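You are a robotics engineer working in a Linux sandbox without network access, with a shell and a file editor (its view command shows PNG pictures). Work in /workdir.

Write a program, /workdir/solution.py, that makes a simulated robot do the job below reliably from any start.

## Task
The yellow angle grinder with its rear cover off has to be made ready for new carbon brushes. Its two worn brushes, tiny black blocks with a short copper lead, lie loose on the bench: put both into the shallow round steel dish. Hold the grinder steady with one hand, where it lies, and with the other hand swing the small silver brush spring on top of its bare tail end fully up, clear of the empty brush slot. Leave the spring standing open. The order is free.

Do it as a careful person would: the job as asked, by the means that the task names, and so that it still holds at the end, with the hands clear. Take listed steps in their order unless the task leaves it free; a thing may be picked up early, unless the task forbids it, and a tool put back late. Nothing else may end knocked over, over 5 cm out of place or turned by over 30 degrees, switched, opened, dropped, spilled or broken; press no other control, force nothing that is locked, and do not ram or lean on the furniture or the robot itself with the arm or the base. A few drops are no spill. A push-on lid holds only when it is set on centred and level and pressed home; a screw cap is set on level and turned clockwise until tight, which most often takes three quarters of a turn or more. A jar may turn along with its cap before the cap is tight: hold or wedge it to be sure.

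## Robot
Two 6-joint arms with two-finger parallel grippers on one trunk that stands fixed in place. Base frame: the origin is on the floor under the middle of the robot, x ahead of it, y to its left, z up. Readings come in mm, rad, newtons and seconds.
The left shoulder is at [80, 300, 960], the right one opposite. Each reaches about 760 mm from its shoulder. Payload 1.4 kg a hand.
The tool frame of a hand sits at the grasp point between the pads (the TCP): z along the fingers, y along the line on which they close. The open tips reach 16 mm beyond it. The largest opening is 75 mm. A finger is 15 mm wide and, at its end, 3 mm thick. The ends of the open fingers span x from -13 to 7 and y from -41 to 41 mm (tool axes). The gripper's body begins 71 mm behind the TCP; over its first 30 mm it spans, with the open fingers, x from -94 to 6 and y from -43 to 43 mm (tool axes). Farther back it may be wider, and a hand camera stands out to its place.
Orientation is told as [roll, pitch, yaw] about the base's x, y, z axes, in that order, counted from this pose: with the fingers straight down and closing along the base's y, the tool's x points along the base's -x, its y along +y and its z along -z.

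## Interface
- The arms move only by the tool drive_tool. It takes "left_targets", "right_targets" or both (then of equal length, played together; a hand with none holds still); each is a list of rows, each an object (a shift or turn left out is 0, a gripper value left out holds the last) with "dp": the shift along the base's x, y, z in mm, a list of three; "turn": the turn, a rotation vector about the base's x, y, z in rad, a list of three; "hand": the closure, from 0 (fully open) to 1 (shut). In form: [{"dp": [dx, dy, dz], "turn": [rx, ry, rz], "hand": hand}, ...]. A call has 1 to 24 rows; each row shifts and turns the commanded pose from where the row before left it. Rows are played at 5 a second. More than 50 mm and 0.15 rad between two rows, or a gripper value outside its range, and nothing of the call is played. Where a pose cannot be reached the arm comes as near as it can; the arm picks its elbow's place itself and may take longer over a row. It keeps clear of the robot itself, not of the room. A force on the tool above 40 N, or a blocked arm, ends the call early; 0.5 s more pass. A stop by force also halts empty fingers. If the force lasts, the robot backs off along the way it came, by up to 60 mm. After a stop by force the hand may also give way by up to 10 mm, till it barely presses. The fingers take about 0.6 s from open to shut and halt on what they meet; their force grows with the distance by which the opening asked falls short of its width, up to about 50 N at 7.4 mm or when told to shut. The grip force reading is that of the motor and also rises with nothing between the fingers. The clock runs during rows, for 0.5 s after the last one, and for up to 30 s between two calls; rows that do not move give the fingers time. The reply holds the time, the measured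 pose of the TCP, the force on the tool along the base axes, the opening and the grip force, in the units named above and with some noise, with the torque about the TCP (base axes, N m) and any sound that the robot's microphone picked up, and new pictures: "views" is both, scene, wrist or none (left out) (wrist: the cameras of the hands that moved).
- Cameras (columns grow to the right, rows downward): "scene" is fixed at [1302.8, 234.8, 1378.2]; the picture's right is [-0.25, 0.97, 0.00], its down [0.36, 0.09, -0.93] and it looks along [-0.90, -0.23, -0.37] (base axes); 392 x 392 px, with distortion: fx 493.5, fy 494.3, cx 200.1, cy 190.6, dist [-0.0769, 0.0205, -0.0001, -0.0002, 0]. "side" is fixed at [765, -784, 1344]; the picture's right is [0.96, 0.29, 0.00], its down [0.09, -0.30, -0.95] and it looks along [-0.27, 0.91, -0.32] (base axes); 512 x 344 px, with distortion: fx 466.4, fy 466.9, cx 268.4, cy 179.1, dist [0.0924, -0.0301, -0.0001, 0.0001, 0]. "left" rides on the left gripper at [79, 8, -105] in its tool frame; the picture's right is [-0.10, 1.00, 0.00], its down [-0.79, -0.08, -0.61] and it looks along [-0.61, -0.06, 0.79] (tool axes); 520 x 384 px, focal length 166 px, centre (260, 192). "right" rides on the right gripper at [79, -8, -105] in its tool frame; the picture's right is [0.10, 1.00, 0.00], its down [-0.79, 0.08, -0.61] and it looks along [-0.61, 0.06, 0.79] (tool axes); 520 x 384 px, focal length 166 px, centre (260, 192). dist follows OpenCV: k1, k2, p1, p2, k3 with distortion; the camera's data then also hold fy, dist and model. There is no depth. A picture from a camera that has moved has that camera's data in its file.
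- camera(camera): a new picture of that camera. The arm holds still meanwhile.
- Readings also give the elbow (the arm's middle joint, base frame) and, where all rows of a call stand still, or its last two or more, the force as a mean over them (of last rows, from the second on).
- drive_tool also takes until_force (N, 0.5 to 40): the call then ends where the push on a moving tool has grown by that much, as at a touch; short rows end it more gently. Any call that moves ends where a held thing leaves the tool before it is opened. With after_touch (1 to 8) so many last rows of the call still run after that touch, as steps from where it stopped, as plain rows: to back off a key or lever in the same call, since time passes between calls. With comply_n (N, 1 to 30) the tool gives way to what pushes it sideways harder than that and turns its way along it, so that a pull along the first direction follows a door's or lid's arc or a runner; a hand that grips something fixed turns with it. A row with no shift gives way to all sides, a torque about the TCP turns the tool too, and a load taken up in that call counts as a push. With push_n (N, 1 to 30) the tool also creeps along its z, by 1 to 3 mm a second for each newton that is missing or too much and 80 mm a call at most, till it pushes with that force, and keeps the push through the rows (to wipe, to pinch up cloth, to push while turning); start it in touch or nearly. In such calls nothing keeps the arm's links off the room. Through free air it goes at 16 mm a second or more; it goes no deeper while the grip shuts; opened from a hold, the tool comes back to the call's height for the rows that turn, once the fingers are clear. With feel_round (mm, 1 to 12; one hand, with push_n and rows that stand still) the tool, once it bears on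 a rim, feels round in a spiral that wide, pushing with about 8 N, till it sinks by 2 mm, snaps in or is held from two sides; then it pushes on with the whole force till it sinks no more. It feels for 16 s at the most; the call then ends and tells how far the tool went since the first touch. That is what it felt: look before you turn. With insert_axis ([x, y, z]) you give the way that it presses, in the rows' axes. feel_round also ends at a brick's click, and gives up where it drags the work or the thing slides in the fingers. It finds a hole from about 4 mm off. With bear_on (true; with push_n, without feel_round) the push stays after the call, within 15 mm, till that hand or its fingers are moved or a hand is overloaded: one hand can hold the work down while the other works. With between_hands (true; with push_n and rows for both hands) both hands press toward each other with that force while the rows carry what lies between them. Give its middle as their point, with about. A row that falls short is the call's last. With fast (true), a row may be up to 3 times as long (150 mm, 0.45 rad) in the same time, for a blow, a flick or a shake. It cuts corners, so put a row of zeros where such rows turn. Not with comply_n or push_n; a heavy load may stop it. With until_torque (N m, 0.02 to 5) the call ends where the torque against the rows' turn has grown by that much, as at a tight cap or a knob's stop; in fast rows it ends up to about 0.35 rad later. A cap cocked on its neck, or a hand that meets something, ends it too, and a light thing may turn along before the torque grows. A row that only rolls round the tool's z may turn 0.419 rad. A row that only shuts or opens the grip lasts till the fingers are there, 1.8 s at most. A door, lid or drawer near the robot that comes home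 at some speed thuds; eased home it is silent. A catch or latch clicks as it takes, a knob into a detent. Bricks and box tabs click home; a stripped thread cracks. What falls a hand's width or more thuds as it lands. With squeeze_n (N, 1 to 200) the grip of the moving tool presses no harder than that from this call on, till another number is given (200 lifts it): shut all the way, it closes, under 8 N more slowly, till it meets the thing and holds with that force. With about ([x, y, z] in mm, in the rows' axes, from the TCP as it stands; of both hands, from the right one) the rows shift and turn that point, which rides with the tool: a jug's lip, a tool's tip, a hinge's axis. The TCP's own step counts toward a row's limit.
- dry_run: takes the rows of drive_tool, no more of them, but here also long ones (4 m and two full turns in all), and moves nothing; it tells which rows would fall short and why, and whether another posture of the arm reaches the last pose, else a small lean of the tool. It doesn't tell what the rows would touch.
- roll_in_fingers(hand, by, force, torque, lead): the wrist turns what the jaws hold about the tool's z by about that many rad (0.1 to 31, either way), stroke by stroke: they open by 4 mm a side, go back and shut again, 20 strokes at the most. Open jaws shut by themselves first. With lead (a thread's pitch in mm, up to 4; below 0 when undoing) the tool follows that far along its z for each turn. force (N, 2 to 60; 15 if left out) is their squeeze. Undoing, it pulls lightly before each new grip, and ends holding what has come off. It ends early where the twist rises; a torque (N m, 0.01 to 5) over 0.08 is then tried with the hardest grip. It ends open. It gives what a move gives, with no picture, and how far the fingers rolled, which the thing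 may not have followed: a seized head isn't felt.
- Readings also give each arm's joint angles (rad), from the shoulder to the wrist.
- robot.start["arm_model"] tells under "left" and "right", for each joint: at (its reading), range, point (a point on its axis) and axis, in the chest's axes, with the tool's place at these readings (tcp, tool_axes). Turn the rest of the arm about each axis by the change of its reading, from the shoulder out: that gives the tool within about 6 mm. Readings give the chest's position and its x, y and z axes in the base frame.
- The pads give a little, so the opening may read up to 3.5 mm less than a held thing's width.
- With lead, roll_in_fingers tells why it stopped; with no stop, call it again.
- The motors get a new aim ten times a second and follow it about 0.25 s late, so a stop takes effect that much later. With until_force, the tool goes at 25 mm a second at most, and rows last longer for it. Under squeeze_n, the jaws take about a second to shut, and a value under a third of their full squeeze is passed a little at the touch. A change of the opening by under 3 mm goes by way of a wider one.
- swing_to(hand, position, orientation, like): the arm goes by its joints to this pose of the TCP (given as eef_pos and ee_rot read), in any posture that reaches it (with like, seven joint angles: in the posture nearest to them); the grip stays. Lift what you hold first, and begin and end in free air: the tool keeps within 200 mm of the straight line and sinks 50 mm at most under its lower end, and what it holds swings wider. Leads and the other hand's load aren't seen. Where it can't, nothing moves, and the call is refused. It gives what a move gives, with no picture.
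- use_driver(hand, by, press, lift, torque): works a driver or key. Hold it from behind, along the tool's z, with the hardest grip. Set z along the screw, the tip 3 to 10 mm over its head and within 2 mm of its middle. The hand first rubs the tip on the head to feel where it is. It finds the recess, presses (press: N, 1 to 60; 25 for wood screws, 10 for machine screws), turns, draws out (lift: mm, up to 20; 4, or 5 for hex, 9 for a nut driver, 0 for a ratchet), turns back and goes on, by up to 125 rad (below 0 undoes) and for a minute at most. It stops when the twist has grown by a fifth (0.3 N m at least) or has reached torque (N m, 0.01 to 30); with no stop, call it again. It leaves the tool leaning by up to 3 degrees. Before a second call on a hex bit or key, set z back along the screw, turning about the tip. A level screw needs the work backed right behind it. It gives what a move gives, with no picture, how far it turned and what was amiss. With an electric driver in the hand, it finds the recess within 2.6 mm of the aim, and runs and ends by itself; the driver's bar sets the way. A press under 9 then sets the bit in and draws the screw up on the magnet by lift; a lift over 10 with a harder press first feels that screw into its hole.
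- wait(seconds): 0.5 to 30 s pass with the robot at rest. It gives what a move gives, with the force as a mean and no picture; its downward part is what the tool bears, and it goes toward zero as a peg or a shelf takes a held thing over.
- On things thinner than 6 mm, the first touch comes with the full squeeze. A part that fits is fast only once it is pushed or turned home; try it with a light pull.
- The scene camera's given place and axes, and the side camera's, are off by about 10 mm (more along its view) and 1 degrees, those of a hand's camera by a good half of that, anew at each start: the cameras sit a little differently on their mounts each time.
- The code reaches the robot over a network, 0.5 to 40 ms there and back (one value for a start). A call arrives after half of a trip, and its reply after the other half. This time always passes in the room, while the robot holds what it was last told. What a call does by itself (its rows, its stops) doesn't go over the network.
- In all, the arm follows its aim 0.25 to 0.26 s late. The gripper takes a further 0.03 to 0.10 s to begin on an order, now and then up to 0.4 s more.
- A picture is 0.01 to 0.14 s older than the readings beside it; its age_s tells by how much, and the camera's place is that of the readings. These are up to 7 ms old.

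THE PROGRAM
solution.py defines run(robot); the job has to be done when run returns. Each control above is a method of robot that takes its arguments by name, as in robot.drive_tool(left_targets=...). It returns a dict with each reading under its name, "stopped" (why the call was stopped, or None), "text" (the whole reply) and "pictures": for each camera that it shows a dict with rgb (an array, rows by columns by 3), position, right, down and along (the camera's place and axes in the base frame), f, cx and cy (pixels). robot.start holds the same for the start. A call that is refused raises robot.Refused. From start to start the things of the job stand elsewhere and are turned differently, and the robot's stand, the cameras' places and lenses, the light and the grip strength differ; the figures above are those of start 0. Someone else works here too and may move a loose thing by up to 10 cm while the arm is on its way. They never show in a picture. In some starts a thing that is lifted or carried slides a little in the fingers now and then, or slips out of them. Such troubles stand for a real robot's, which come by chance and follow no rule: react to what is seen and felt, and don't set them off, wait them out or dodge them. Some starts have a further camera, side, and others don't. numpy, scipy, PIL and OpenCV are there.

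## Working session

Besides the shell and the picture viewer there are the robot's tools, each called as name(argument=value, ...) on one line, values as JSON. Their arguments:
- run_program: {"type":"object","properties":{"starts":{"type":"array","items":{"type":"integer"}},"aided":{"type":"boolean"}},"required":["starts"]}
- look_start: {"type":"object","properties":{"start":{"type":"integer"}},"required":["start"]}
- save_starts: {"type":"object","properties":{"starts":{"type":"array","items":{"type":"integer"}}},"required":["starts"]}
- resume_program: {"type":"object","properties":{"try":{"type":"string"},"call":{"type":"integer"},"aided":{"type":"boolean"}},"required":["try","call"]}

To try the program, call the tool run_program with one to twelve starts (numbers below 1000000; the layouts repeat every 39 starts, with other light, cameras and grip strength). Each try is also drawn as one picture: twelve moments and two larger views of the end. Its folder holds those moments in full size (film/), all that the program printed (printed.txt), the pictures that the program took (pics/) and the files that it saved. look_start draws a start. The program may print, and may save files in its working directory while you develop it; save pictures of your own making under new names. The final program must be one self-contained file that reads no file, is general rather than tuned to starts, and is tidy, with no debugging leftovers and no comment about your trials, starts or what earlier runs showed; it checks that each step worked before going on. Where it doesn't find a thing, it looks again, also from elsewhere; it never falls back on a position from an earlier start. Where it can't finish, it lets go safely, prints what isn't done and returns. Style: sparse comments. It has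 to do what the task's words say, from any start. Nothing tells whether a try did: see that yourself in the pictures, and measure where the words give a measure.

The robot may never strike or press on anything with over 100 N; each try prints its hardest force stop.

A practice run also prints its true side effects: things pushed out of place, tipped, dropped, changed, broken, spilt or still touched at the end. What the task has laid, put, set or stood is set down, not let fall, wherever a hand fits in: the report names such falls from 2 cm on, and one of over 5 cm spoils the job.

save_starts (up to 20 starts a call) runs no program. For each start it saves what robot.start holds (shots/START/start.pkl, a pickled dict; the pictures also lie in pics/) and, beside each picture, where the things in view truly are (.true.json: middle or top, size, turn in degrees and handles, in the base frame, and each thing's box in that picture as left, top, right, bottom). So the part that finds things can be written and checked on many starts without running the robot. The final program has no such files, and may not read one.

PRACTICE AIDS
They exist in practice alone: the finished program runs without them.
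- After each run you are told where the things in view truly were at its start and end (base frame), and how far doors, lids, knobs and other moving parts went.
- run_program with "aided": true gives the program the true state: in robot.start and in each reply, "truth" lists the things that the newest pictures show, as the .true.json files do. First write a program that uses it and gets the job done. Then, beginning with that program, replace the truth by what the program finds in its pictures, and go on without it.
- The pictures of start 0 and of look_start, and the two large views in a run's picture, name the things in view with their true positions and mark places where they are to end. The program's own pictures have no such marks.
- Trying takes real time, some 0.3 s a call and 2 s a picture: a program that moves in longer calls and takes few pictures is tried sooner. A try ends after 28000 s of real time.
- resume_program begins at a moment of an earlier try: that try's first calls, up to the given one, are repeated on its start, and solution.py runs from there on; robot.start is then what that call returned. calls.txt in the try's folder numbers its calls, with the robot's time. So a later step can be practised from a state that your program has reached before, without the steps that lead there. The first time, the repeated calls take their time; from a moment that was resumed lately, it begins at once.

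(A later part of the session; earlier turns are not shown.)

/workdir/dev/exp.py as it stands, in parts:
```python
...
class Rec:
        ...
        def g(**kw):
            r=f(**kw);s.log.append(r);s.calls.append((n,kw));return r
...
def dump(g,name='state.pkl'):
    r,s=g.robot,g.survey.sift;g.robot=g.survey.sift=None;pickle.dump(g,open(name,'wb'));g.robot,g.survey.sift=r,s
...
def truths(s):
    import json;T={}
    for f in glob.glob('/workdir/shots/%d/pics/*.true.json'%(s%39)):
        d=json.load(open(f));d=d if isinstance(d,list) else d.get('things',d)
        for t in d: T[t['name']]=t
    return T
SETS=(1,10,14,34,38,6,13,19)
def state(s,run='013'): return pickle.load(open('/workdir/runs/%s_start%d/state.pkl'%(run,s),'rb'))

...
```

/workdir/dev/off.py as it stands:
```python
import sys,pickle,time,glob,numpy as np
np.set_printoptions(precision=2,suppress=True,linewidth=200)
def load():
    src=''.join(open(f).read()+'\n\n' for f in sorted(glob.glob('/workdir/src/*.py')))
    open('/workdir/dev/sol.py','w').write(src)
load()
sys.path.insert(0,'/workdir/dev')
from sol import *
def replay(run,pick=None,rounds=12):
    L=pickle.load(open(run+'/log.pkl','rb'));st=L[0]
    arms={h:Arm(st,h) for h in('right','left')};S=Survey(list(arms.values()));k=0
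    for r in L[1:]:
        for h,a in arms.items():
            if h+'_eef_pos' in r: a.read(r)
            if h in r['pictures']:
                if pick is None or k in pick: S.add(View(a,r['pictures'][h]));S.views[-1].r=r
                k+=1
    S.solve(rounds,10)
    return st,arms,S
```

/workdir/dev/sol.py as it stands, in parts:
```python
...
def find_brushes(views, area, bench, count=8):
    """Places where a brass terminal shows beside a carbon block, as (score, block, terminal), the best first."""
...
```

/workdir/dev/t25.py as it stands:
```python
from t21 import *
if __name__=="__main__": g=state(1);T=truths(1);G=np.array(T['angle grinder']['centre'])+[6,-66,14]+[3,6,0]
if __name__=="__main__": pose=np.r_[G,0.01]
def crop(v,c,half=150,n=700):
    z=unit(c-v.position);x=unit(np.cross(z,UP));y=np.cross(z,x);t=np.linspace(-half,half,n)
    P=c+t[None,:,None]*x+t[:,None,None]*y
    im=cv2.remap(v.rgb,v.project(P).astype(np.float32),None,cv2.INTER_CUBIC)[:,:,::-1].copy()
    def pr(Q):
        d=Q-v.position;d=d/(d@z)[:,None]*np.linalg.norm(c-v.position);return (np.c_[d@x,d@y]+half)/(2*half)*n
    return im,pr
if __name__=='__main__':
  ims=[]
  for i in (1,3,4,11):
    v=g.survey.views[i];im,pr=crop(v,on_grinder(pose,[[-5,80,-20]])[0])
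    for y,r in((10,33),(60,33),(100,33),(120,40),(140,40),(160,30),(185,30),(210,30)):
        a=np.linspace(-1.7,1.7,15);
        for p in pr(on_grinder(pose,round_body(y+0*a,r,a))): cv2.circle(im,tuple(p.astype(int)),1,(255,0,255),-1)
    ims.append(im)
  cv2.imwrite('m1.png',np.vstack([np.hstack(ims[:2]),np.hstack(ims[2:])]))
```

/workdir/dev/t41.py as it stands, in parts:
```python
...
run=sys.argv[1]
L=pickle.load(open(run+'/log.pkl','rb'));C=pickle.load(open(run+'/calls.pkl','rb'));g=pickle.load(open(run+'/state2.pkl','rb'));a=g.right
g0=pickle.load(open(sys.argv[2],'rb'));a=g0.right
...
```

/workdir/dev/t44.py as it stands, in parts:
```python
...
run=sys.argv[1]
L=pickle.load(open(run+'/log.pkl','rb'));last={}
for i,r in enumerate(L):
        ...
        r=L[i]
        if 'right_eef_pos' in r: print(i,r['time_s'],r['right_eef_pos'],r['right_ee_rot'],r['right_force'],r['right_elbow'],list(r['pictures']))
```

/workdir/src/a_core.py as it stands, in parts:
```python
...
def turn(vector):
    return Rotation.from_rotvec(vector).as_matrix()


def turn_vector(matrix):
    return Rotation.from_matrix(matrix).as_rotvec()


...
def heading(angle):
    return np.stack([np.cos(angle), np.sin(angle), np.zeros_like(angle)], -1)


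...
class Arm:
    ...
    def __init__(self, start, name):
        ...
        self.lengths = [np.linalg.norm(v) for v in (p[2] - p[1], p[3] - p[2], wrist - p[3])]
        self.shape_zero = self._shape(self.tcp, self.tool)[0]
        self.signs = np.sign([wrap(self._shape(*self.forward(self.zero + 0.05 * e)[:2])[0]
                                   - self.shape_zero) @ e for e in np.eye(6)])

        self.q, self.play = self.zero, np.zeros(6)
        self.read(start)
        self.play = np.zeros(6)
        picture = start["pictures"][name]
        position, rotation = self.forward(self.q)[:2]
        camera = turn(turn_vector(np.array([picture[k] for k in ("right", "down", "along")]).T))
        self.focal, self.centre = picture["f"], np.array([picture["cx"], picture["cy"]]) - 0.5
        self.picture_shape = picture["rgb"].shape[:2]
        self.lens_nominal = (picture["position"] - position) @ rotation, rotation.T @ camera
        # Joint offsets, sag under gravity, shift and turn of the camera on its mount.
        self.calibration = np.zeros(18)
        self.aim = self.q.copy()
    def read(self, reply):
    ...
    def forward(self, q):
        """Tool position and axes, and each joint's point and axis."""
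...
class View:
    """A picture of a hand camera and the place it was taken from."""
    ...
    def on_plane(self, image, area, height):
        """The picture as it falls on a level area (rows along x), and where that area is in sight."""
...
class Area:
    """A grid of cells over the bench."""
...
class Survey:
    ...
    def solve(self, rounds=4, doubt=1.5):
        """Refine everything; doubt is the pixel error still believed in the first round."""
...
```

run_program(starts=[14,38,12,6], aided=true)

```text
start 14: the program ran to its end; ended at 142 s after 76 calls; force stops 0; side effects: none; picture: runs/024_start14/film.png
truly, at the start (base frame, mm): worn carbon brush middle [787.0, -50.0, 927.0], turned 13.0 degrees; steel parts dish middle [720.0, 68.0, 941.0], turned 4.0 degrees; used carbon brush middle [700.0, -76.0, 927.0], turned -90.0 degrees; angle grinder middle [581.0, 182.0, 959.0], turned 0.0 degrees; guard clamp lever middle [559.0, 321.0, 955.0], turned to -0.0 degrees (shut 0.0, open 70.0); worn grinding disc middle [580.0, 298.0, 938.0], turned -90.0 degrees; disc guard middle [590.0, 269.0, 940.0], turned to -0.0 degrees (shut -40.0, open 40.0); rear cover middle [580.0, -241.0, 950.0], turned 1.0 degrees; spindle lock button middle [570.0, 257.0, 1002.0], slid to -0.0 (shut 0.0, open 4.0); solder spool middle [559.0, 442.0, 938.0], turned -90.0 degrees; grinder switch middle [615.0, 171.0, 963.0], slid to -0.0 (shut 0.0, open 12.0); cross-head screwdriver middle [569.0, -63.0, 928.0], turned -66.0 degrees; grinder cord middle [679.0, -331.0, 929.0]; tape lock slider middle [649.0, 434.0, 937.0], slid to 0.0 (shut 0.0, open 6.0); tape hook middle [653.0, 448.0, 937.0], slid to -0.0 (shut 0.0, open 48.0); tape measure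 middle [685.0, 431.0, 937.0], turned -87.0 degrees
truly, at the end (base frame, mm): worn carbon brush middle [787.0, -50.0, 927.0], turned 13.0 degrees; steel parts dish middle [720.0, 68.0, 941.0], turned 4.0 degrees; used carbon brush middle [744.0, 88.0, 937.0], turned 124.0 degrees; angle grinder middle [581.0, 182.0, 959.0], turned 0.0 degrees; grinder switch middle [615.0, 171.0, 963.0], slid to -0.0 (shut 0.0, open 12.0); spindle lock button middle [570.0, 257.0, 1002.0], slid to -0.0 (shut 0.0, open 4.0); guard clamp lever middle [559.0, 321.0, 955.0], turned to -0.0 degrees (shut 0.0, open 70.0); worn grinding disc middle [580.0, 298.0, 938.0], turned -90.0 degrees; pin spanner middle [869.0, 57.0, 924.0], turned -84.0 degrees; disc guard middle [590.0, 269.0, 940.0], turned to -0.0 degrees (shut -40.0, open 40.0); grinder plug middle [790.0, -109.0, 933.0], turned -70.0 degrees; brush box flap middle [800.0, 225.0, 936.0], turned to -0.0 degrees (shut 0.0, open 130.0); carbon brush box middle [800.0, 225.0, 928.0], turned -76.0 degrees; cross-head screwdriver middle [569.0, -63.0, 928.0], turned -66.0 degrees; solder spool middle [559.0, 442.0, 938.0], turned -90.0 degrees; blue lead middle [740.0, 316.0, 921.0], turned -76.0 degrees
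truly, parts that move: guard clamp lever turns from 0 (shut) to 70 (open) degrees: -0 at the start, -0 to -0 on the way, -0 at the end; disc guard turns from -40 (shut) to 40 (open) degrees: -0 at the start, -0 to -0 on the way, -0 at the end; spindle lock button slides from 0 (shut) to 4 (open) mm: -0 at the start, -0 to -0 on the way, -0 at the end; grinder switch slides from 0 (shut) to 12 (open) mm: -0 at the start, -0 to -0 on the way, -0 at the end; tape lock slider slides from 0 (shut) to 6 (open) mm: 0 at the start, 0 to 0 on the way, 0 at the end; tape hook slides from 0 (shut) to 48 (open) mm: -0 at the start, -0 to -0 on the way, -0 at the end; brush box flap turns from 0 (shut) to 130 (open) degrees: -0 at the start, -0 to -0 on the way, -0 at the end; upper brush spring turns from 0 (shut) to 80 (open) degrees: 0 at the start, 0 to 0 on the way, 0 at the end
dish [718.    60.   960.16] 0.7020991230350873 grinder [584.1  111.17 974.21  -0.04] 0.4324177819064291
call 36
== used 0.573423 [693.   -81.5  919.16] [ 3.  -7.  12.5] 700,-76,927/-90/90
pinch cost 0.45 lean 0.95 tilt -0.53 align -0.52 low 2.2 bend 0.79 gap 18.3
sight [ 0.  -3.2  0. ] 0.4683038
settled 1.3 0.7 700,-76,927/-90/90 700,-76,927/-90/90
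shut 4.5 706,-75,928/177/95
lifted 4.5 695,-83,949/177/95
the dish is out of reach

start 38: the program ran to its end; ended at 244 s after 149 calls; force stops 0; side effects: none; picture: runs/024_start38/film.png
truly, at the start (base frame, mm): worn carbon brush middle [736.0, -42.0, 927.0], turned 112.0 degrees; steel parts dish middle [675.0, 55.0, 941.0], turned 180.0 degrees; used carbon brush middle [650.0, -126.0, 927.0], turned -90.0 degrees; angle grinder middle [531.0, 132.0, 959.0], turned 0.0 degrees; solder spool middle [509.0, 392.0, 938.0], turned -90.0 degrees; rear cover middle [530.0, -291.0, 950.0], turned 1.0 degrees; worn grinding disc middle [530.0, 248.0, 938.0], turned -90.0 degrees; disc guard middle [540.0, 219.0, 940.0], turned to -0.0 degrees (shut -40.0, open 40.0); spindle lock button middle [520.0, 207.0, 1002.0], slid to -0.0 (shut 0.0, open 4.0); cover screw middle [519.0, -458.0, 923.0], turned -140.0 degrees; cross-head screwdriver middle [519.0, -113.0, 928.0], turned -66.0 degrees; grinder switch middle [565.0, 121.0, 963.0], slid to -0.0 (shut 0.0, open 12.0); grinder cord middle [629.0, -381.0, 929.0]; tape measure middle [635.0, 381.0, 937.0], turned -87.0 degrees; side handle middle [464.0, 610.0, 941.0], turned 172.0 degrees; soldering gun middle [587.0, 607.0, 936.0], turned -103.0 degrees
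truly, at the end (base frame, mm): worn carbon brush middle [746.0, -38.0, 923.0], turned 114.0 degrees; steel parts dish middle [671.0, 55.0, 941.0], turned -179.0 degrees; used carbon brush middle [676.0, 75.0, 937.0], turned 176.0 degrees; angle grinder middle [531.0, 132.0, 959.0], turned 0.0 degrees; upper brush spring middle [533.0, 59.0, 973.0], turned to 0.0 degrees (shut 0.0, open 80.0); grinder switch middle [565.0, 121.0, 963.0], slid to -0.0 (shut 0.0, open 12.0); spindle lock button middle [520.0, 207.0, 1002.0], slid to -0.0 (shut 0.0, open 4.0); solder offcut middle [576.0, -61.0, 921.0], turned -90.0 degrees; disc guard middle [540.0, 219.0, 940.0], turned to -0.0 degrees (shut -40.0, open 40.0); guard clamp lever middle [509.0, 271.0, 955.0], turned to -0.0 degrees (shut 0.0, open 70.0); worn grinding disc middle [530.0, 248.0, 938.0], turned -90.0 degrees; solder spool middle [509.0, 392.0, 938.0], turned -90.0 degrees; brush box flap middle [750.0, 175.0, 936.0], turned to -0.0 degrees (shut 0.0, open 130.0); carbon brush box middle [750.0, 175.0, 928.0], turned -76.0 degrees; cross-head screwdriver middle [519.0, -113.0, 928.0], turned -66.0 degrees; blue lead middle [690.0, 266.0, 921.0], turned -76.0 degrees
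truly, parts that move: disc guard turns from -40 (shut) to 40 (open) degrees: -0 at the start, -0 to -0 on the way, -0 at the end; spindle lock button slides from 0 (shut) to 4 (open) mm: -0 at the start, -0 to -0 on the way, -0 at the end; grinder switch slides from 0 (shut) to 12 (open) mm: -0 at the start, -0 to -0 on the way, -0 at the end; guard clamp lever turns from 0 (shut) to 70 (open) degrees: -0 at the start, -0 to -0 on the way, -0 at the end; tape lock slider slides from 0 (shut) to 6 (open) mm: 0 at the start, 0 to 0 on the way, 0 at the end; tape hook slides from 0 (shut) to 48 (open) mm: -0 at the start, -0 to -0 on the way, -0 at the end; brush box flap turns from 0 (shut) to 130 (open) degrees: -0 at the start, -0 to -0 on the way, -0 at the end; spare switch rocker turns from -10 (shut) to 10 (open) degrees: -10 at the start, -10 to -10 on the way, -10 at the end
dish [678.   38.  956.4] 0.6755317608163234 grinder [543.57  55.31 969.87  -0.01] 0.5385538479513692
call 36
== used 0.42559993 [ 647.  -139.   915.4] [ 2.5 -8.5  9.5] 650,-126,927/-90/90
pinch cost 0.23 lean 0.77 tilt -0.38 align -0.40 low 0.5 bend 0.83 gap 29.5
sight [1.2 4.4 0. ] 0.36541623
settled 1.1 1.8 650,-126,927/-90/90 652,-125,927/-90/90
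shut 4.9 652,-125,928/176/92
lifted 4.9 644,-131,965/177/92
release cost 1.93 lean 1.08 tilt -0.50 bend 0.69 gap 1.1 [  3.89  16.77 -24.  ]
dish [-2.  0.  0.] 0.5059444111273406 4.9 680,71,1014/-172/112
[ 1.76 -2.2  10.04] 6.400897868897049 4.9 684,74,946/-173/109
683,77,941/168/90
676,75,937/176/90
== worn 0.5026284 [733.5 -64.  915.4] [ 1.5  9.5 11. ] 736,-42,927/112/0
pinch cost 0.72 lean 0.91 tilt 0.79 align 0.12 low 0.7 bend 0.66 gap 21.9
sight [0.8 0.  0. ] 0.16591011
settled 0.8 0.8 736,-42,927/112/0 746,-38,923/114/93
shut 0.2 746,-38,923/114/93
lifted 0.2 746,-38,923/114/93

start 12: the program ran to its end; ended at 228 s after 139 calls; force stops 0; side effects: none; picture: runs/024_start12/film.png
truly, at the start (base frame, mm): worn carbon brush middle [530.0, -139.0, 929.0], turned 105.0 degrees; steel parts dish middle [541.0, 90.0, 941.0], turned 97.0 degrees; used carbon brush middle [500.0, -76.0, 927.0], turned -90.0 degrees; angle grinder middle [381.0, 182.0, 959.0], turned 0.0 degrees; spindle lock button middle [370.0, 257.0, 1002.0], slid to -0.0 (shut 0.0, open 4.0); guard clamp lever middle [359.0, 321.0, 955.0], turned to -0.0 degrees (shut 0.0, open 70.0); worn grinding disc middle [380.0, 298.0, 938.0], turned -90.0 degrees; disc guard middle [390.0, 269.0, 940.0], turned to -0.0 degrees (shut -40.0, open 40.0); grinder switch middle [415.0, 171.0, 963.0], slid to -0.0 (shut 0.0, open 12.0); solder spool middle [359.0, 442.0, 938.0], turned -90.0 degrees; tape hook middle [453.0, 448.0, 937.0], slid to -0.0 (shut 0.0, open 48.0); tape measure middle [485.0, 431.0, 937.0], turned -87.0 degrees; blue lead middle [540.0, 316.0, 921.0], turned -76.0 degrees; spare switch middle [545.0, 390.0, 927.0], turned -80.0 degrees; rear cover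 middle [380.0, -241.0, 950.0], turned 1.0 degrees; steel rod middle [503.0, -457.0, 923.0], turned -96.0 degrees
truly, at the end (base frame, mm): worn carbon brush middle [535.0, -137.0, 929.0], turned 125.0 degrees; steel parts dish middle [541.0, 90.0, 941.0], turned 97.0 degrees; used carbon brush middle [557.0, 94.0, 940.0], turned -127.0 degrees; angle grinder middle [381.0, 182.0, 959.0], turned 0.0 degrees; spindle lock button middle [370.0, 257.0, 1002.0], slid to -0.0 (shut 0.0, open 4.0); brush box flap middle [600.0, 225.0, 936.0], turned to -0.0 degrees (shut 0.0, open 130.0); carbon brush box middle [600.0, 225.0, 928.0], turned -76.0 degrees; pin spanner middle [669.0, 57.0, 924.0], turned -84.0 degrees; grinder switch middle [415.0, 171.0, 963.0], slid to -0.0 (shut 0.0, open 12.0); guard clamp lever middle [359.0, 321.0, 955.0], turned to -0.0 degrees (shut 0.0, open 70.0); disc guard middle [390.0, 269.0, 940.0], turned to -0.0 degrees (shut -40.0, open 40.0); worn grinding disc middle [380.0, 298.0, 938.0], turned -90.0 degrees; blue lead middle [540.0, 316.0, 921.0], turned -76.0 degrees; tape measure middle [485.0, 431.0, 937.0], turned -87.0 degrees; spare switch middle [545.0, 390.0, 927.0], turned -80.0 degrees; grinder plug middle [590.0, -109.0, 934.0], turned -72.0 degrees
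truly, parts that move: spindle lock button slides from 0 (shut) to 4 (open) mm: -0 at the start, -0 to -0 on the way, -0 at the end; guard clamp lever turns from 0 (shut) to 70 (open) degrees: -0 at the start, -0 to -0 on the way, -0 at the end; disc guard turns from -40 (shut) to 40 (open) degrees: -0 at the start, -0 to -0 on the way, -0 at the end; grinder switch slides from 0 (shut) to 12 (open) mm: -0 at the start, -0 to -0 on the way, -0 at the end; tape hook slides from 0 (shut) to 48 (open) mm: -0 at the start, -0 to -0 on the way, -0 at the end; brush box flap turns from 0 (shut) to 130 (open) degrees: -0 at the start, -0 to -0 on the way, -0 at the end; upper brush spring turns from 0 (shut) to 80 (open) degrees: 0 at the start, 0 to 0 on the way, 0 at the end; spare switch rocker turns from -10 (shut) to 10 (open) degrees: -10 at the start, -10 to -10 on the way, -10 at the end
dish [520.   110.   971.25] 0.764402963839661 grinder [366.05 132.4  983.28   0.08] 0.4452511583417623
call 33
== used 0.64621365 [488.   -54.5  926.25] [ 4.  -5.5  9.5] 500,-76,927/-90/90
pinch cost 0.02 lean 0.42 tilt 0.14 align -0.03 low 3.4 bend 0.90 gap 35.6
sight [-0.4  0.4  0. ] 0.53542984
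settled 1.0 0.9 500,-76,927/-90/90 500,-76,927/-90/90
shut 5.7 500,-76,928/-3/90
lifted 5.7 494,-73,972/-26/91
release cost 0.09 lean 0.70 tilt 0.60 bend 0.75 gap 19.3 [ 16.07   3.37 -28.  ]
dish [ 6.  2. -6.] 0.6397963525263133 5.7 552,97,1007/-136/115
[-0.87  0.11  5.51] 4.114272507461619 5.6 556,99,942/-138/113
558,96,941/-127/133
557,94,940/-127/152
== worn 0.3140782 [ 532.5  -101.5   926.25] [-11.   -8.5  11. ] 530,-139,929/105/23
pinch cost 0.00 lean 0.36 tilt 0.01 align 0.01 low 6.3 bend 0.87 gap 19.5
sight [-1.2 -0.8  0. ] 0.79006994
settled 0.7 0.5 530,-139,929/104/23 532,-137,929/128/12
shut 0.1 534,-137,928/125/9
lifted 0.1 535,-137,929/125/8

start 6: the program ran to its end; ended at 269 s after 169 calls; force stops 0; side effects: none; picture: runs/024_start6/film.png
truly, at the start (base frame, mm): worn carbon brush middle [657.0, -236.0, 927.0], turned -79.0 degrees; steel parts dish middle [674.0, -2.0, 941.0], turned -94.0 degrees; used carbon brush middle [650.0, -176.0, 927.0], turned -90.0 degrees; angle grinder middle [531.0, 82.0, 959.0], turned 0.0 degrees; solder spool middle [509.0, 342.0, 938.0], turned -90.0 degrees; guard clamp lever middle [509.0, 221.0, 955.0], turned to -0.0 degrees (shut 0.0, open 70.0); rear cover middle [530.0, -341.0, 950.0], turned 1.0 degrees; worn grinding disc middle [530.0, 198.0, 938.0], turned -90.0 degrees; cross-head screwdriver middle [519.0, -163.0, 928.0], turned -66.0 degrees; disc guard middle [540.0, 169.0, 940.0], turned to -0.0 degrees (shut -40.0, open 40.0); spindle lock button middle [520.0, 157.0, 1002.0], slid to -0.0 (shut 0.0, open 4.0); cover screw middle [519.0, -508.0, 923.0], turned -140.0 degrees; side handle middle [464.0, 560.0, 941.0], turned 172.0 degrees; soldering gun middle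 [587.0, 557.0, 936.0], turned -103.0 degrees; tape measure middle [635.0, 331.0, 937.0], turned -87.0 degrees; grinder cord middle [629.0, -431.0, 929.0]
truly, at the end (base frame, mm): worn carbon brush middle [667.0, -20.0, 941.0], turned 48.0 degrees; steel parts dish middle [674.0, -2.0, 941.0], turned -94.0 degrees; used carbon brush middle [677.0, -9.0, 941.0], turned 80.0 degrees; angle grinder middle [531.0, 82.0, 959.0], turned 0.0 degrees; solder offcut middle [576.0, -111.0, 921.0], turned -90.0 degrees; grinder plug middle [740.0, -209.0, 933.0], turned -70.0 degrees; pin spanner middle [819.0, -43.0, 924.0], turned -84.0 degrees; solder spool middle [509.0, 342.0, 938.0], turned -90.0 degrees; guard clamp lever middle [509.0, 221.0, 955.0], turned to -0.0 degrees (shut 0.0, open 70.0); spindle lock button middle [520.0, 157.0, 1002.0], slid to -0.0 (shut 0.0, open 4.0); grinder switch middle [565.0, 71.0, 963.0], slid to -0.0 (shut 0.0, open 12.0); cross-head screwdriver middle [519.0, -162.0, 928.0], turned -67.0 degrees; worn grinding disc middle [530.0, 198.0, 938.0], turned -90.0 degrees; tape lock slider middle [599.0, 334.0, 937.0], slid to 0.0 (shut 0.0, open 6.0); disc guard middle [540.0, 169.0, 940.0], turned to -0.0 degrees (shut -40.0, open 40.0); brush box flap middle [750.0, 125.0, 936.0], turned to -0.0 degrees (shut 0.0, open 130.0)
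truly, parts that move: guard clamp lever turns from 0 (shut) to 70 (open) degrees: -0 at the start, -0 to -0 on the way, -0 at the end; disc guard turns from -40 (shut) to 40 (open) degrees: -0 at the start, -0 to -0 on the way, -0 at the end; spindle lock button slides from 0 (shut) to 4 (open) mm: -0 at the start, -0 to -0 on the way, -0 at the end; grinder switch slides from 0 (shut) to 12 (open) mm: -0 at the start, -0 to -0 on the way, -0 at the end; tape lock slider slides from 0 (shut) to 6 (open) mm: 0 at the start, 0 to 0 on the way, 0 at the end; tape hook slides from 0 (shut) to 48 (open) mm: -0 at the start, -0 to -0 on the way, -0 at the end; spare switch rocker turns from -10 (shut) to 10 (open) degrees: -10 at the start, -10 to -10 on the way, -10 at the end; brush box flap turns from 0 (shut) to 130 (open) degrees: -0 at the start, -0 to -0 on the way, -0 at the end
dish [666.  -12.  958.9] 0.6616675094580144 grinder [532.14  11.19 973.69   0.02] 0.5416487264920062
call 36
== used 0.6364453 [ 638.5 -184.5  917.9] [ 2.5 -4.5 12.5] 650,-176,927/-90/90
pinch cost 0.12 lean 0.70 tilt 0.23 align -0.34 low 4.8 bend 0.81 gap 21.3
sight [ 2.8 -1.2  0. ] 0.3872965
settled 0.9 0.7 650,-176,927/-90/90 650,-176,927/-90/90
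shut 6.0 649,-175,929/-38/90
lifted 5.9 636,-173,966/-44/91
release cost 0.67 lean 0.92 tilt -0.42 bend 0.59 gap 12.7 [ 10.35   7.29 -24.  ]
dish [ 6.  6. -4.] 0.49841063168795996 5.9 675,-4,1004/164/50
[ 1.36  0.68 14.15] 3.0290736511566903 4.3 677,-4,942/111/107
677,-9,941/84/90
677,-9,941/80/90
== worn 0.5562742 [ 655.5 -257.5  917.9] [-7.   9.5 12.5] 657,-236,927/-79/0
pinch cost 0.18 lean 0.77 tilt 0.06 align 0.28 low 6.2 bend 0.81 gap 18.7
sight [-2.4  2.   0. ] 0.510184
settled 1.3 2.5 657,-236,927/-79/0 656,-236,927/-76/0
shut 4.0 655,-239,928/-33/4
lifted 4.0 643,-231,955/-33/3
release cost 1.12 lean 0.88 tilt -0.12 bend 0.69 gap 7.0 [ -9.23 -15.69 -24.  ]
dish [2. 2. 0.] 0.5048215749942304 4.0 663,-23,1005/49/16
[ 0.35 -0.88  9.93] 6.455096839514341 4.1 667,-20,942/46/10
667,-20,941/56/0
667,-20,941/48/0
```

```bash
cd /workdir/dev && cat > t45.py <<'E'
from exp import *
from t25 import crop
rows=[]
for run,te in (('024_start38',[735,-54.5,926.4]),('024_start12',[521.5,-110,937.25])):
    te=np.array(te);run='/workdir/runs/'+run
    L=pickle.load(open(run+'/log.pkl','rb'));g=pickle.load(open(run+'/state2.pkl','rb'));a=g.right;V=[]
    for i,r in enumerate(L):
        if 'right_eef_pos' in r: a.read(r)
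        if i and 'right' in r['pictures']: V.append(View(a,r['pictures']['right']));V[-1].i=i
    W=g.close['worn']+V[-8:-3];row=[]
    for v in W:
        im,pr=crop(v,te,24,380);im=(255*(im/255)**.7).astype(np.uint8)
        for p,c in zip(pr(np.array([te,v.tool_position+v.tool_rotation@PINCH_POINT])),((0,255,0),(0,0,255))): cv2.circle(im,tuple(p.astype(int)),2,c,-1)
        cv2.putText(im,str((v.position-te).round())+' %d'%getattr(v,'support',-1),(3,14),0,.5,(255,255,0),1);row.append(im)
    rows+= [np.hstack(row[:4]),np.hstack(row[4:])]
cv2.imwrite('m1.png',np.vstack(rows))
E
python t45.py
```

```text
(no output)
```

View /workdir/dev/m1.png

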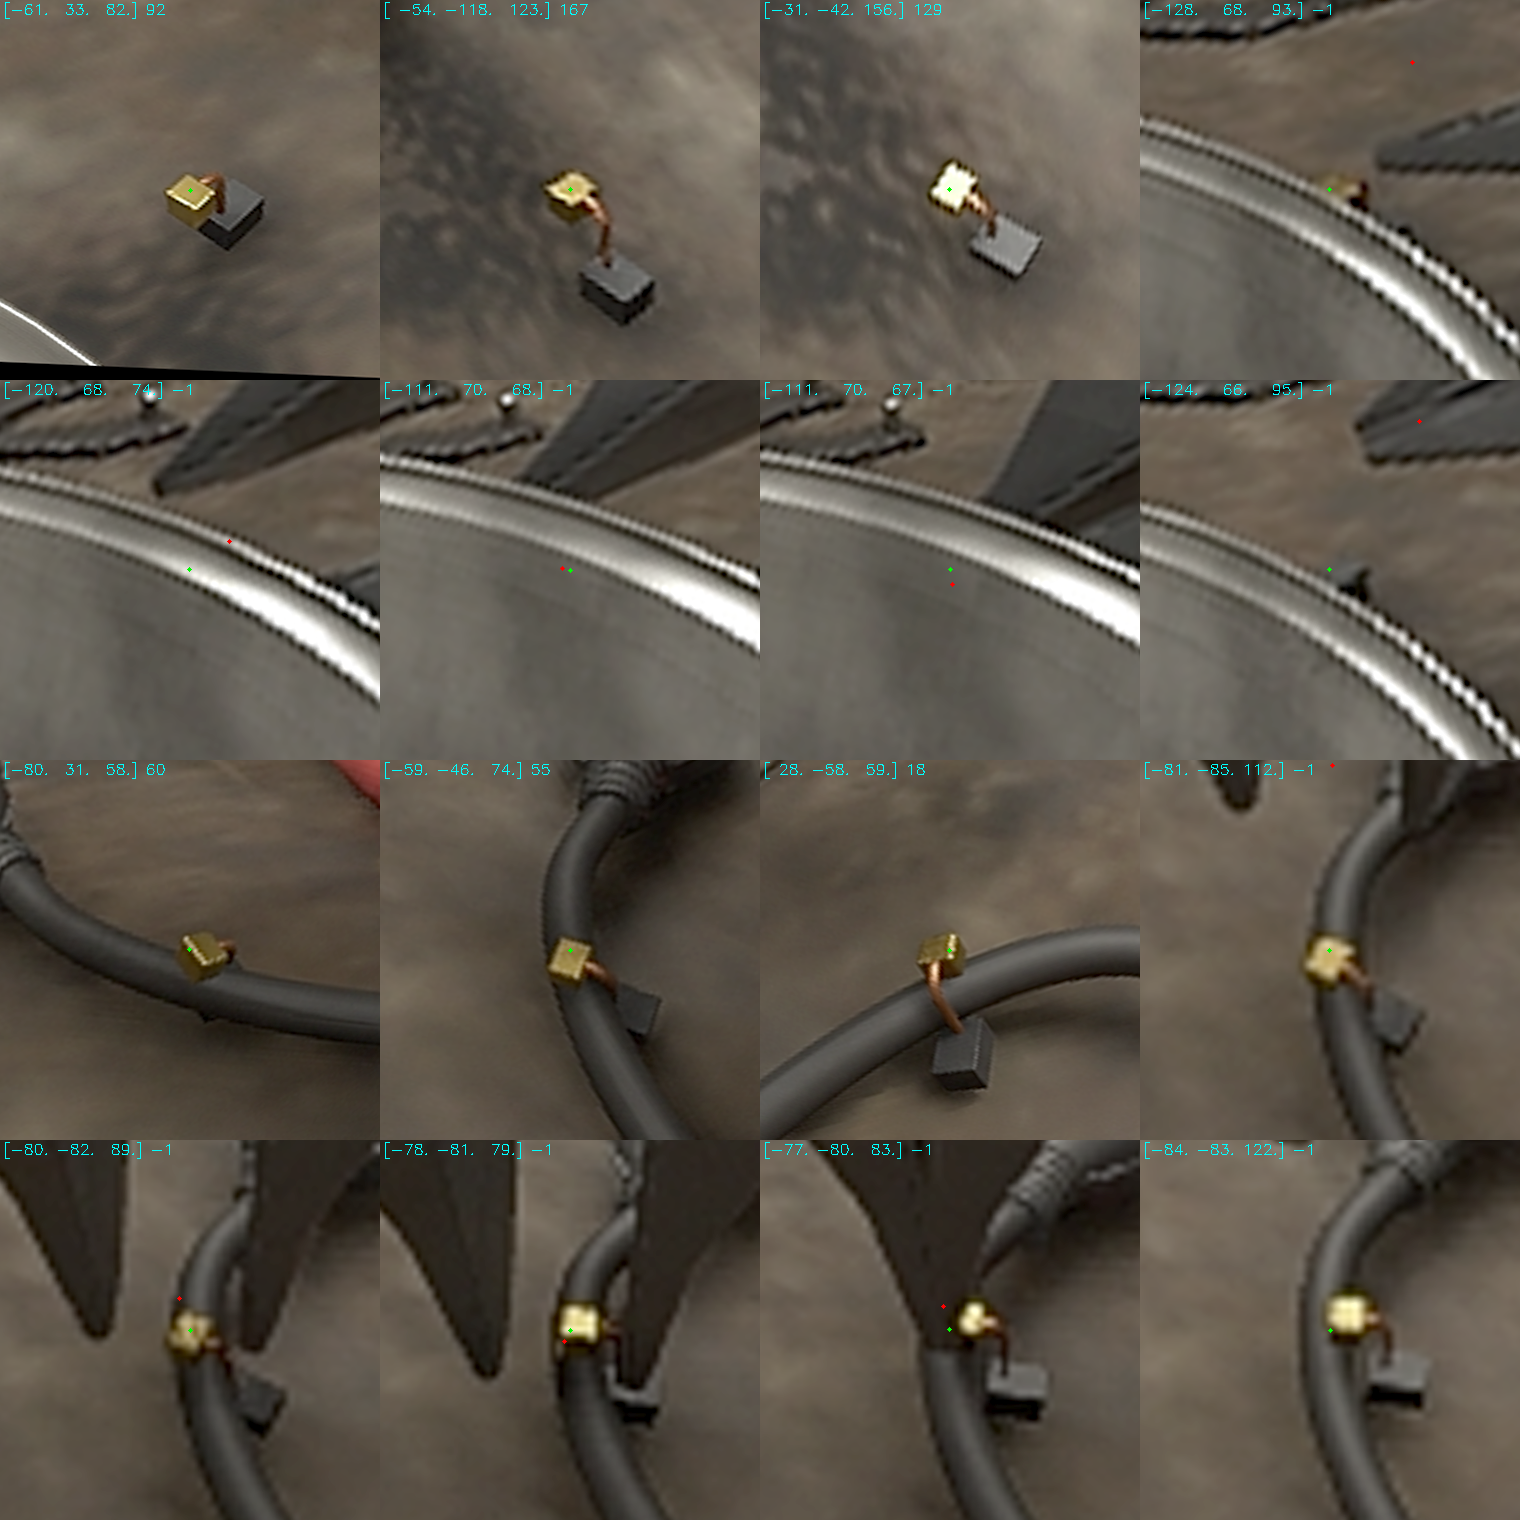

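```bash
cd /workdir/dev && cat > t46.py <<'E'
from exp import *
import os
def sets():
    if os.path.exists('close.pkl'): return pickle.load(open('close.pkl','rb'))
    D=[]
    for run,f,s in [('014','state',s) for s in(1,10,13,6)]+[('024','state2',s) for s in(14,38,12,6)]:
        g=pickle.load(open('/workdir/runs/%s_start%d/%s.pkl'%(run,s,f),'rb'));T=truths(s);off=g.room.dish-T['steel parts dish']['centre'];off[2]=g.bench-920
        for n in('worn','used'):
            if n not in g.close: continue
            c=T[n+' carbon brush']['centre']+off
            sc,b,te=find_brushes(g.close[n],Area(c-30,c+30,.5),g.bench,3)[0];D.append((g.close[n],te,g.bench,T[n+' carbon brush']['yaw'],n,s))
    pickle.dump(D,open('close.pkl','wb'));return D
def fg(v):
    r=np.log((cv2.GaussianBlur(v.rgb.astype(np.float32),(0,0),.6)+4)/(cv2.medianBlur(v.rgb,41)+np.float32(4)))
    c=r[...,2]-r[...,0];d=r.mean(2)
    return np.maximum(np.maximum(c/.16,-c/.35),-d/.8).clip(0,1)
if __name__=='__main__':
  cols=[]
  for W,te,bench,yaw,n,s in sets():
    A=Area(te-18,te+18,.36);F=[fg(v) for v in W];col=[]
    for h in(1.5,3,5,7,9.5,12):
        m=np.min([v.on_plane(f,A,bench+h)[0] for v,f in zip(W,F)],0);im=cv2.cvtColor((m*255).astype(np.uint8),cv2.COLOR_GRAY2BGR)
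        b=te-8*heading(np.radians(yaw));cv2.circle(im,tuple(((b[:2]-A.corner)/A.step).astype(int)[::-1].tolist()),2,(0,0,255),-1);col.append(im[:100,:100])
    cols.append(np.vstack(col))
  cv2.imwrite('m1.png',np.hstack(cols))
E
python t46.py
```

```text
(no output)
```

View /workdir/dev/m1.png

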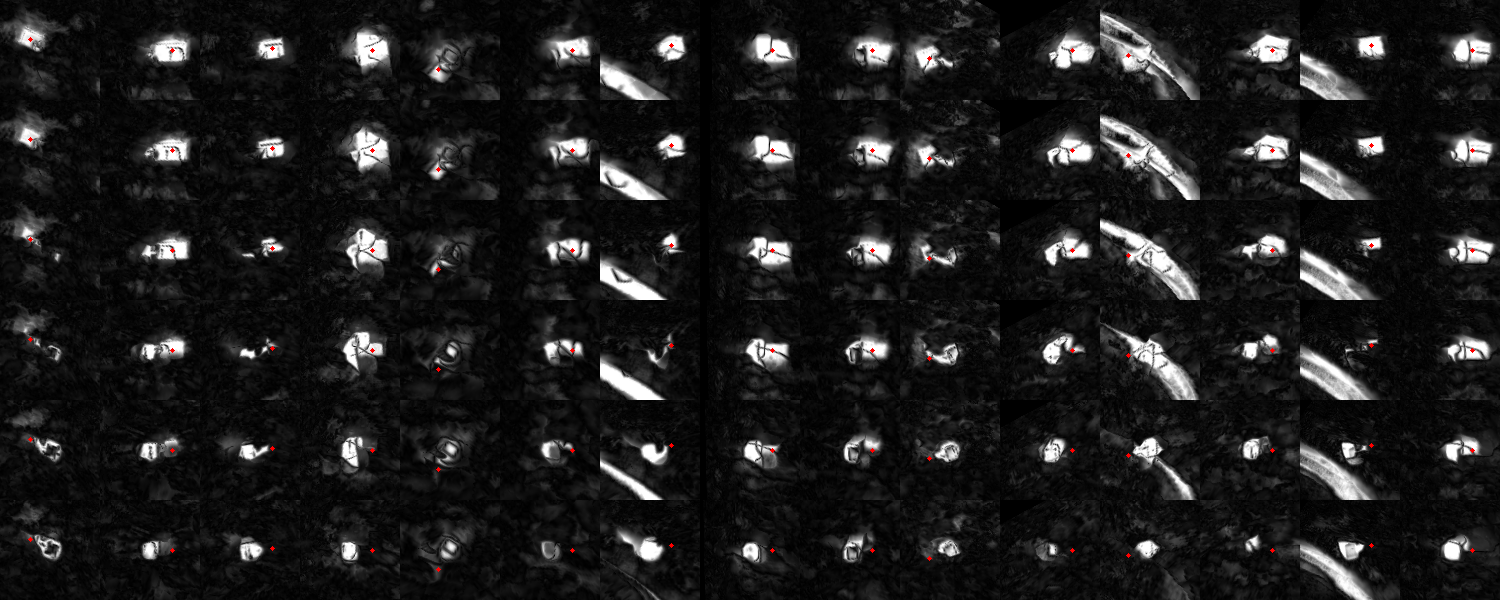

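```bash
cd /workdir/dev && cat > t47.py <<'E'
from exp import *
def lags(run,name='right'):
    L=pickle.load(open(run+'/log.pkl','rb'));C=pickle.load(open(run+'/calls.pkl','rb'));a=Arm(L[0],name)
    P,R=a.forward(a.aim)[:2];aim=a.aim.copy();out=[]
    def ik(P,R,q):
        for _ in range(4):
            p,r,pts,ax=a.forward(q);J=np.vstack([np.cross(ax,p-pts).T,ax.T*300]);q=q+np.linalg.solve(J,np.r_[P-p,300*turn_vector(R@r.T)])
        return q
    for i,(r,c) in enumerate(zip(L,C)):
        if c is None or c[0]!='drive_tool' or name+'_targets' not in c[1]: continue
        a0=aim.copy();q0=a.q.copy();v=np.zeros(6);n=0
        for row in c[1][name+'_targets']:
            P=P+row['dp'];R=turn(row.get('turn',[0,0,0]))@R;new=ik(P,R,aim)
            if 'turn' in row: v=new-aim;n+=1
            aim=new
        a.read(r)
        if r['stopped'] or 'out of reach' in r['text']:
            print(i,r['stopped'],r['text'][-200:]);aim=a.q.copy();P,R=a.forward(aim)[:2];continue
        out.append((np.degrees(aim-a0),np.degrees(v),np.degrees(aim-a.q),np.degrees(a.q-q0),np.full(6,n),a.q))
    return np.array(out)
if __name__=='__main__':
  for s in(14,38,12,6):
    D=lags('/workdir/runs/024_start%d'%s);print(s)
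    for nm,lo,hi in(('slow',.03,.8),('fast',.8,99)):
        o=''
        for j in range(6):
            for sg in(1,-1):
                k=(D[:,3,j]*sg>.5)&(D[:,1,j]*sg>lo)&(D[:,1,j]*sg<hi)&(D[:,4,0]>1);o+=' %5.2f~%.2f(%d)'%(np.median(D[k,2,j]),np.std(D[k,2,j]),k.sum()) if k.sum() else '      -      '
            o+=' |'
        print(nm,o)
E
python t47.py
```

```text
72 stopped in row 10 (right hand): the held thing left the tool; the commanded pose is now the measured one  [-0.2, 0.1, 960.0]
chest axes: [[1.0, 0.0, 0.0], [0.0, 1.0, 0.0], [0.0, 0.0, 1.0]]
heard: thud
stopped in row 10 (right hand): the held thing left the tool; the commanded pose is now the measured one
14
slow   0.22~0.00(1) -0.27~0.05(2) |  0.97~0.36(6) -0.65~0.18(5) | -0.49~0.34(3) -0.08~0.29(3) |  0.54~0.47(4) -0.12~0.22(5) |  0.20~0.00(1) -0.19~0.09(3) |  0.35~0.10(2)      -       |
fast   0.20~0.08(6) -0.20~0.04(5) |  0.76~0.25(9) -0.93~0.42(11) |  0.21~0.38(5) -1.23~0.59(8) |  0.82~0.54(6) -0.35~0.41(7) |  0.27~0.20(5) -0.48~0.13(6) |  0.33~0.25(6) -0.42~0.16(7) |
38
slow   0.01~0.08(5) -0.33~0.04(4) |  0.97~0.35(11) -0.79~0.27(7) | -0.69~0.48(11) -0.58~0.44(6) |  0.50~0.57(4)  0.18~0.27(9) |      -       -0.38~0.17(3) |  0.05~0.01(2) -0.19~0.28(2) |
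fast  -0.03~0.10(7) -0.20~0.13(5) |  0.92~0.33(17) -0.63~0.31(15) |  0.21~0.27(4) -0.90~0.52(12) |  0.60~0.33(10) -0.15~0.47(9) |  0.09~0.13(11) -0.51~0.18(10) |  0.20~0.13(8) -0.36~0.39(11) |
12
slow   0.22~0.05(6) -0.31~0.00(1) |  0.43~0.13(9) -0.73~0.24(4) |  0.14~0.74(3) -0.34~0.30(4) |  0.55~0.33(3) -0.61~0.38(2) |  0.21~0.00(1)      -       |  0.01~0.14(3)      -       |
fast   0.09~0.11(9) -0.11~0.16(7) |  0.69~0.28(15) -0.98~0.33(15) |  0.37~0.50(12) -0.22~0.44(12) |  0.33~0.32(12) -0.34~0.46(12) |  0.38~0.16(11) -0.36~0.16(11) |  0.21~0.15(10) -0.28~0.11(10) |
6
slow   0.06~0.10(9) -0.20~0.10(3) |  0.69~0.33(12) -0.51~0.44(9) | -0.35~0.59(10) -0.49~0.56(12) |  0.39~1.69(4)  0.11~0.90(6) |      -       -0.47~0.09(3) |  0.28~0.12(3)      -       |
fast   0.21~0.15(5) -0.08~0.11(6) |  0.89~0.48(16) -0.57~0.35(18) |  0.22~0.48(6) -0.37~0.49(10) |  0.42~0.28(13) -0.25~0.32(12) |  0.41~0.16(10) -0.48~0.18(11) |  0.39~0.13(10) -0.26~0.17(12) |
```

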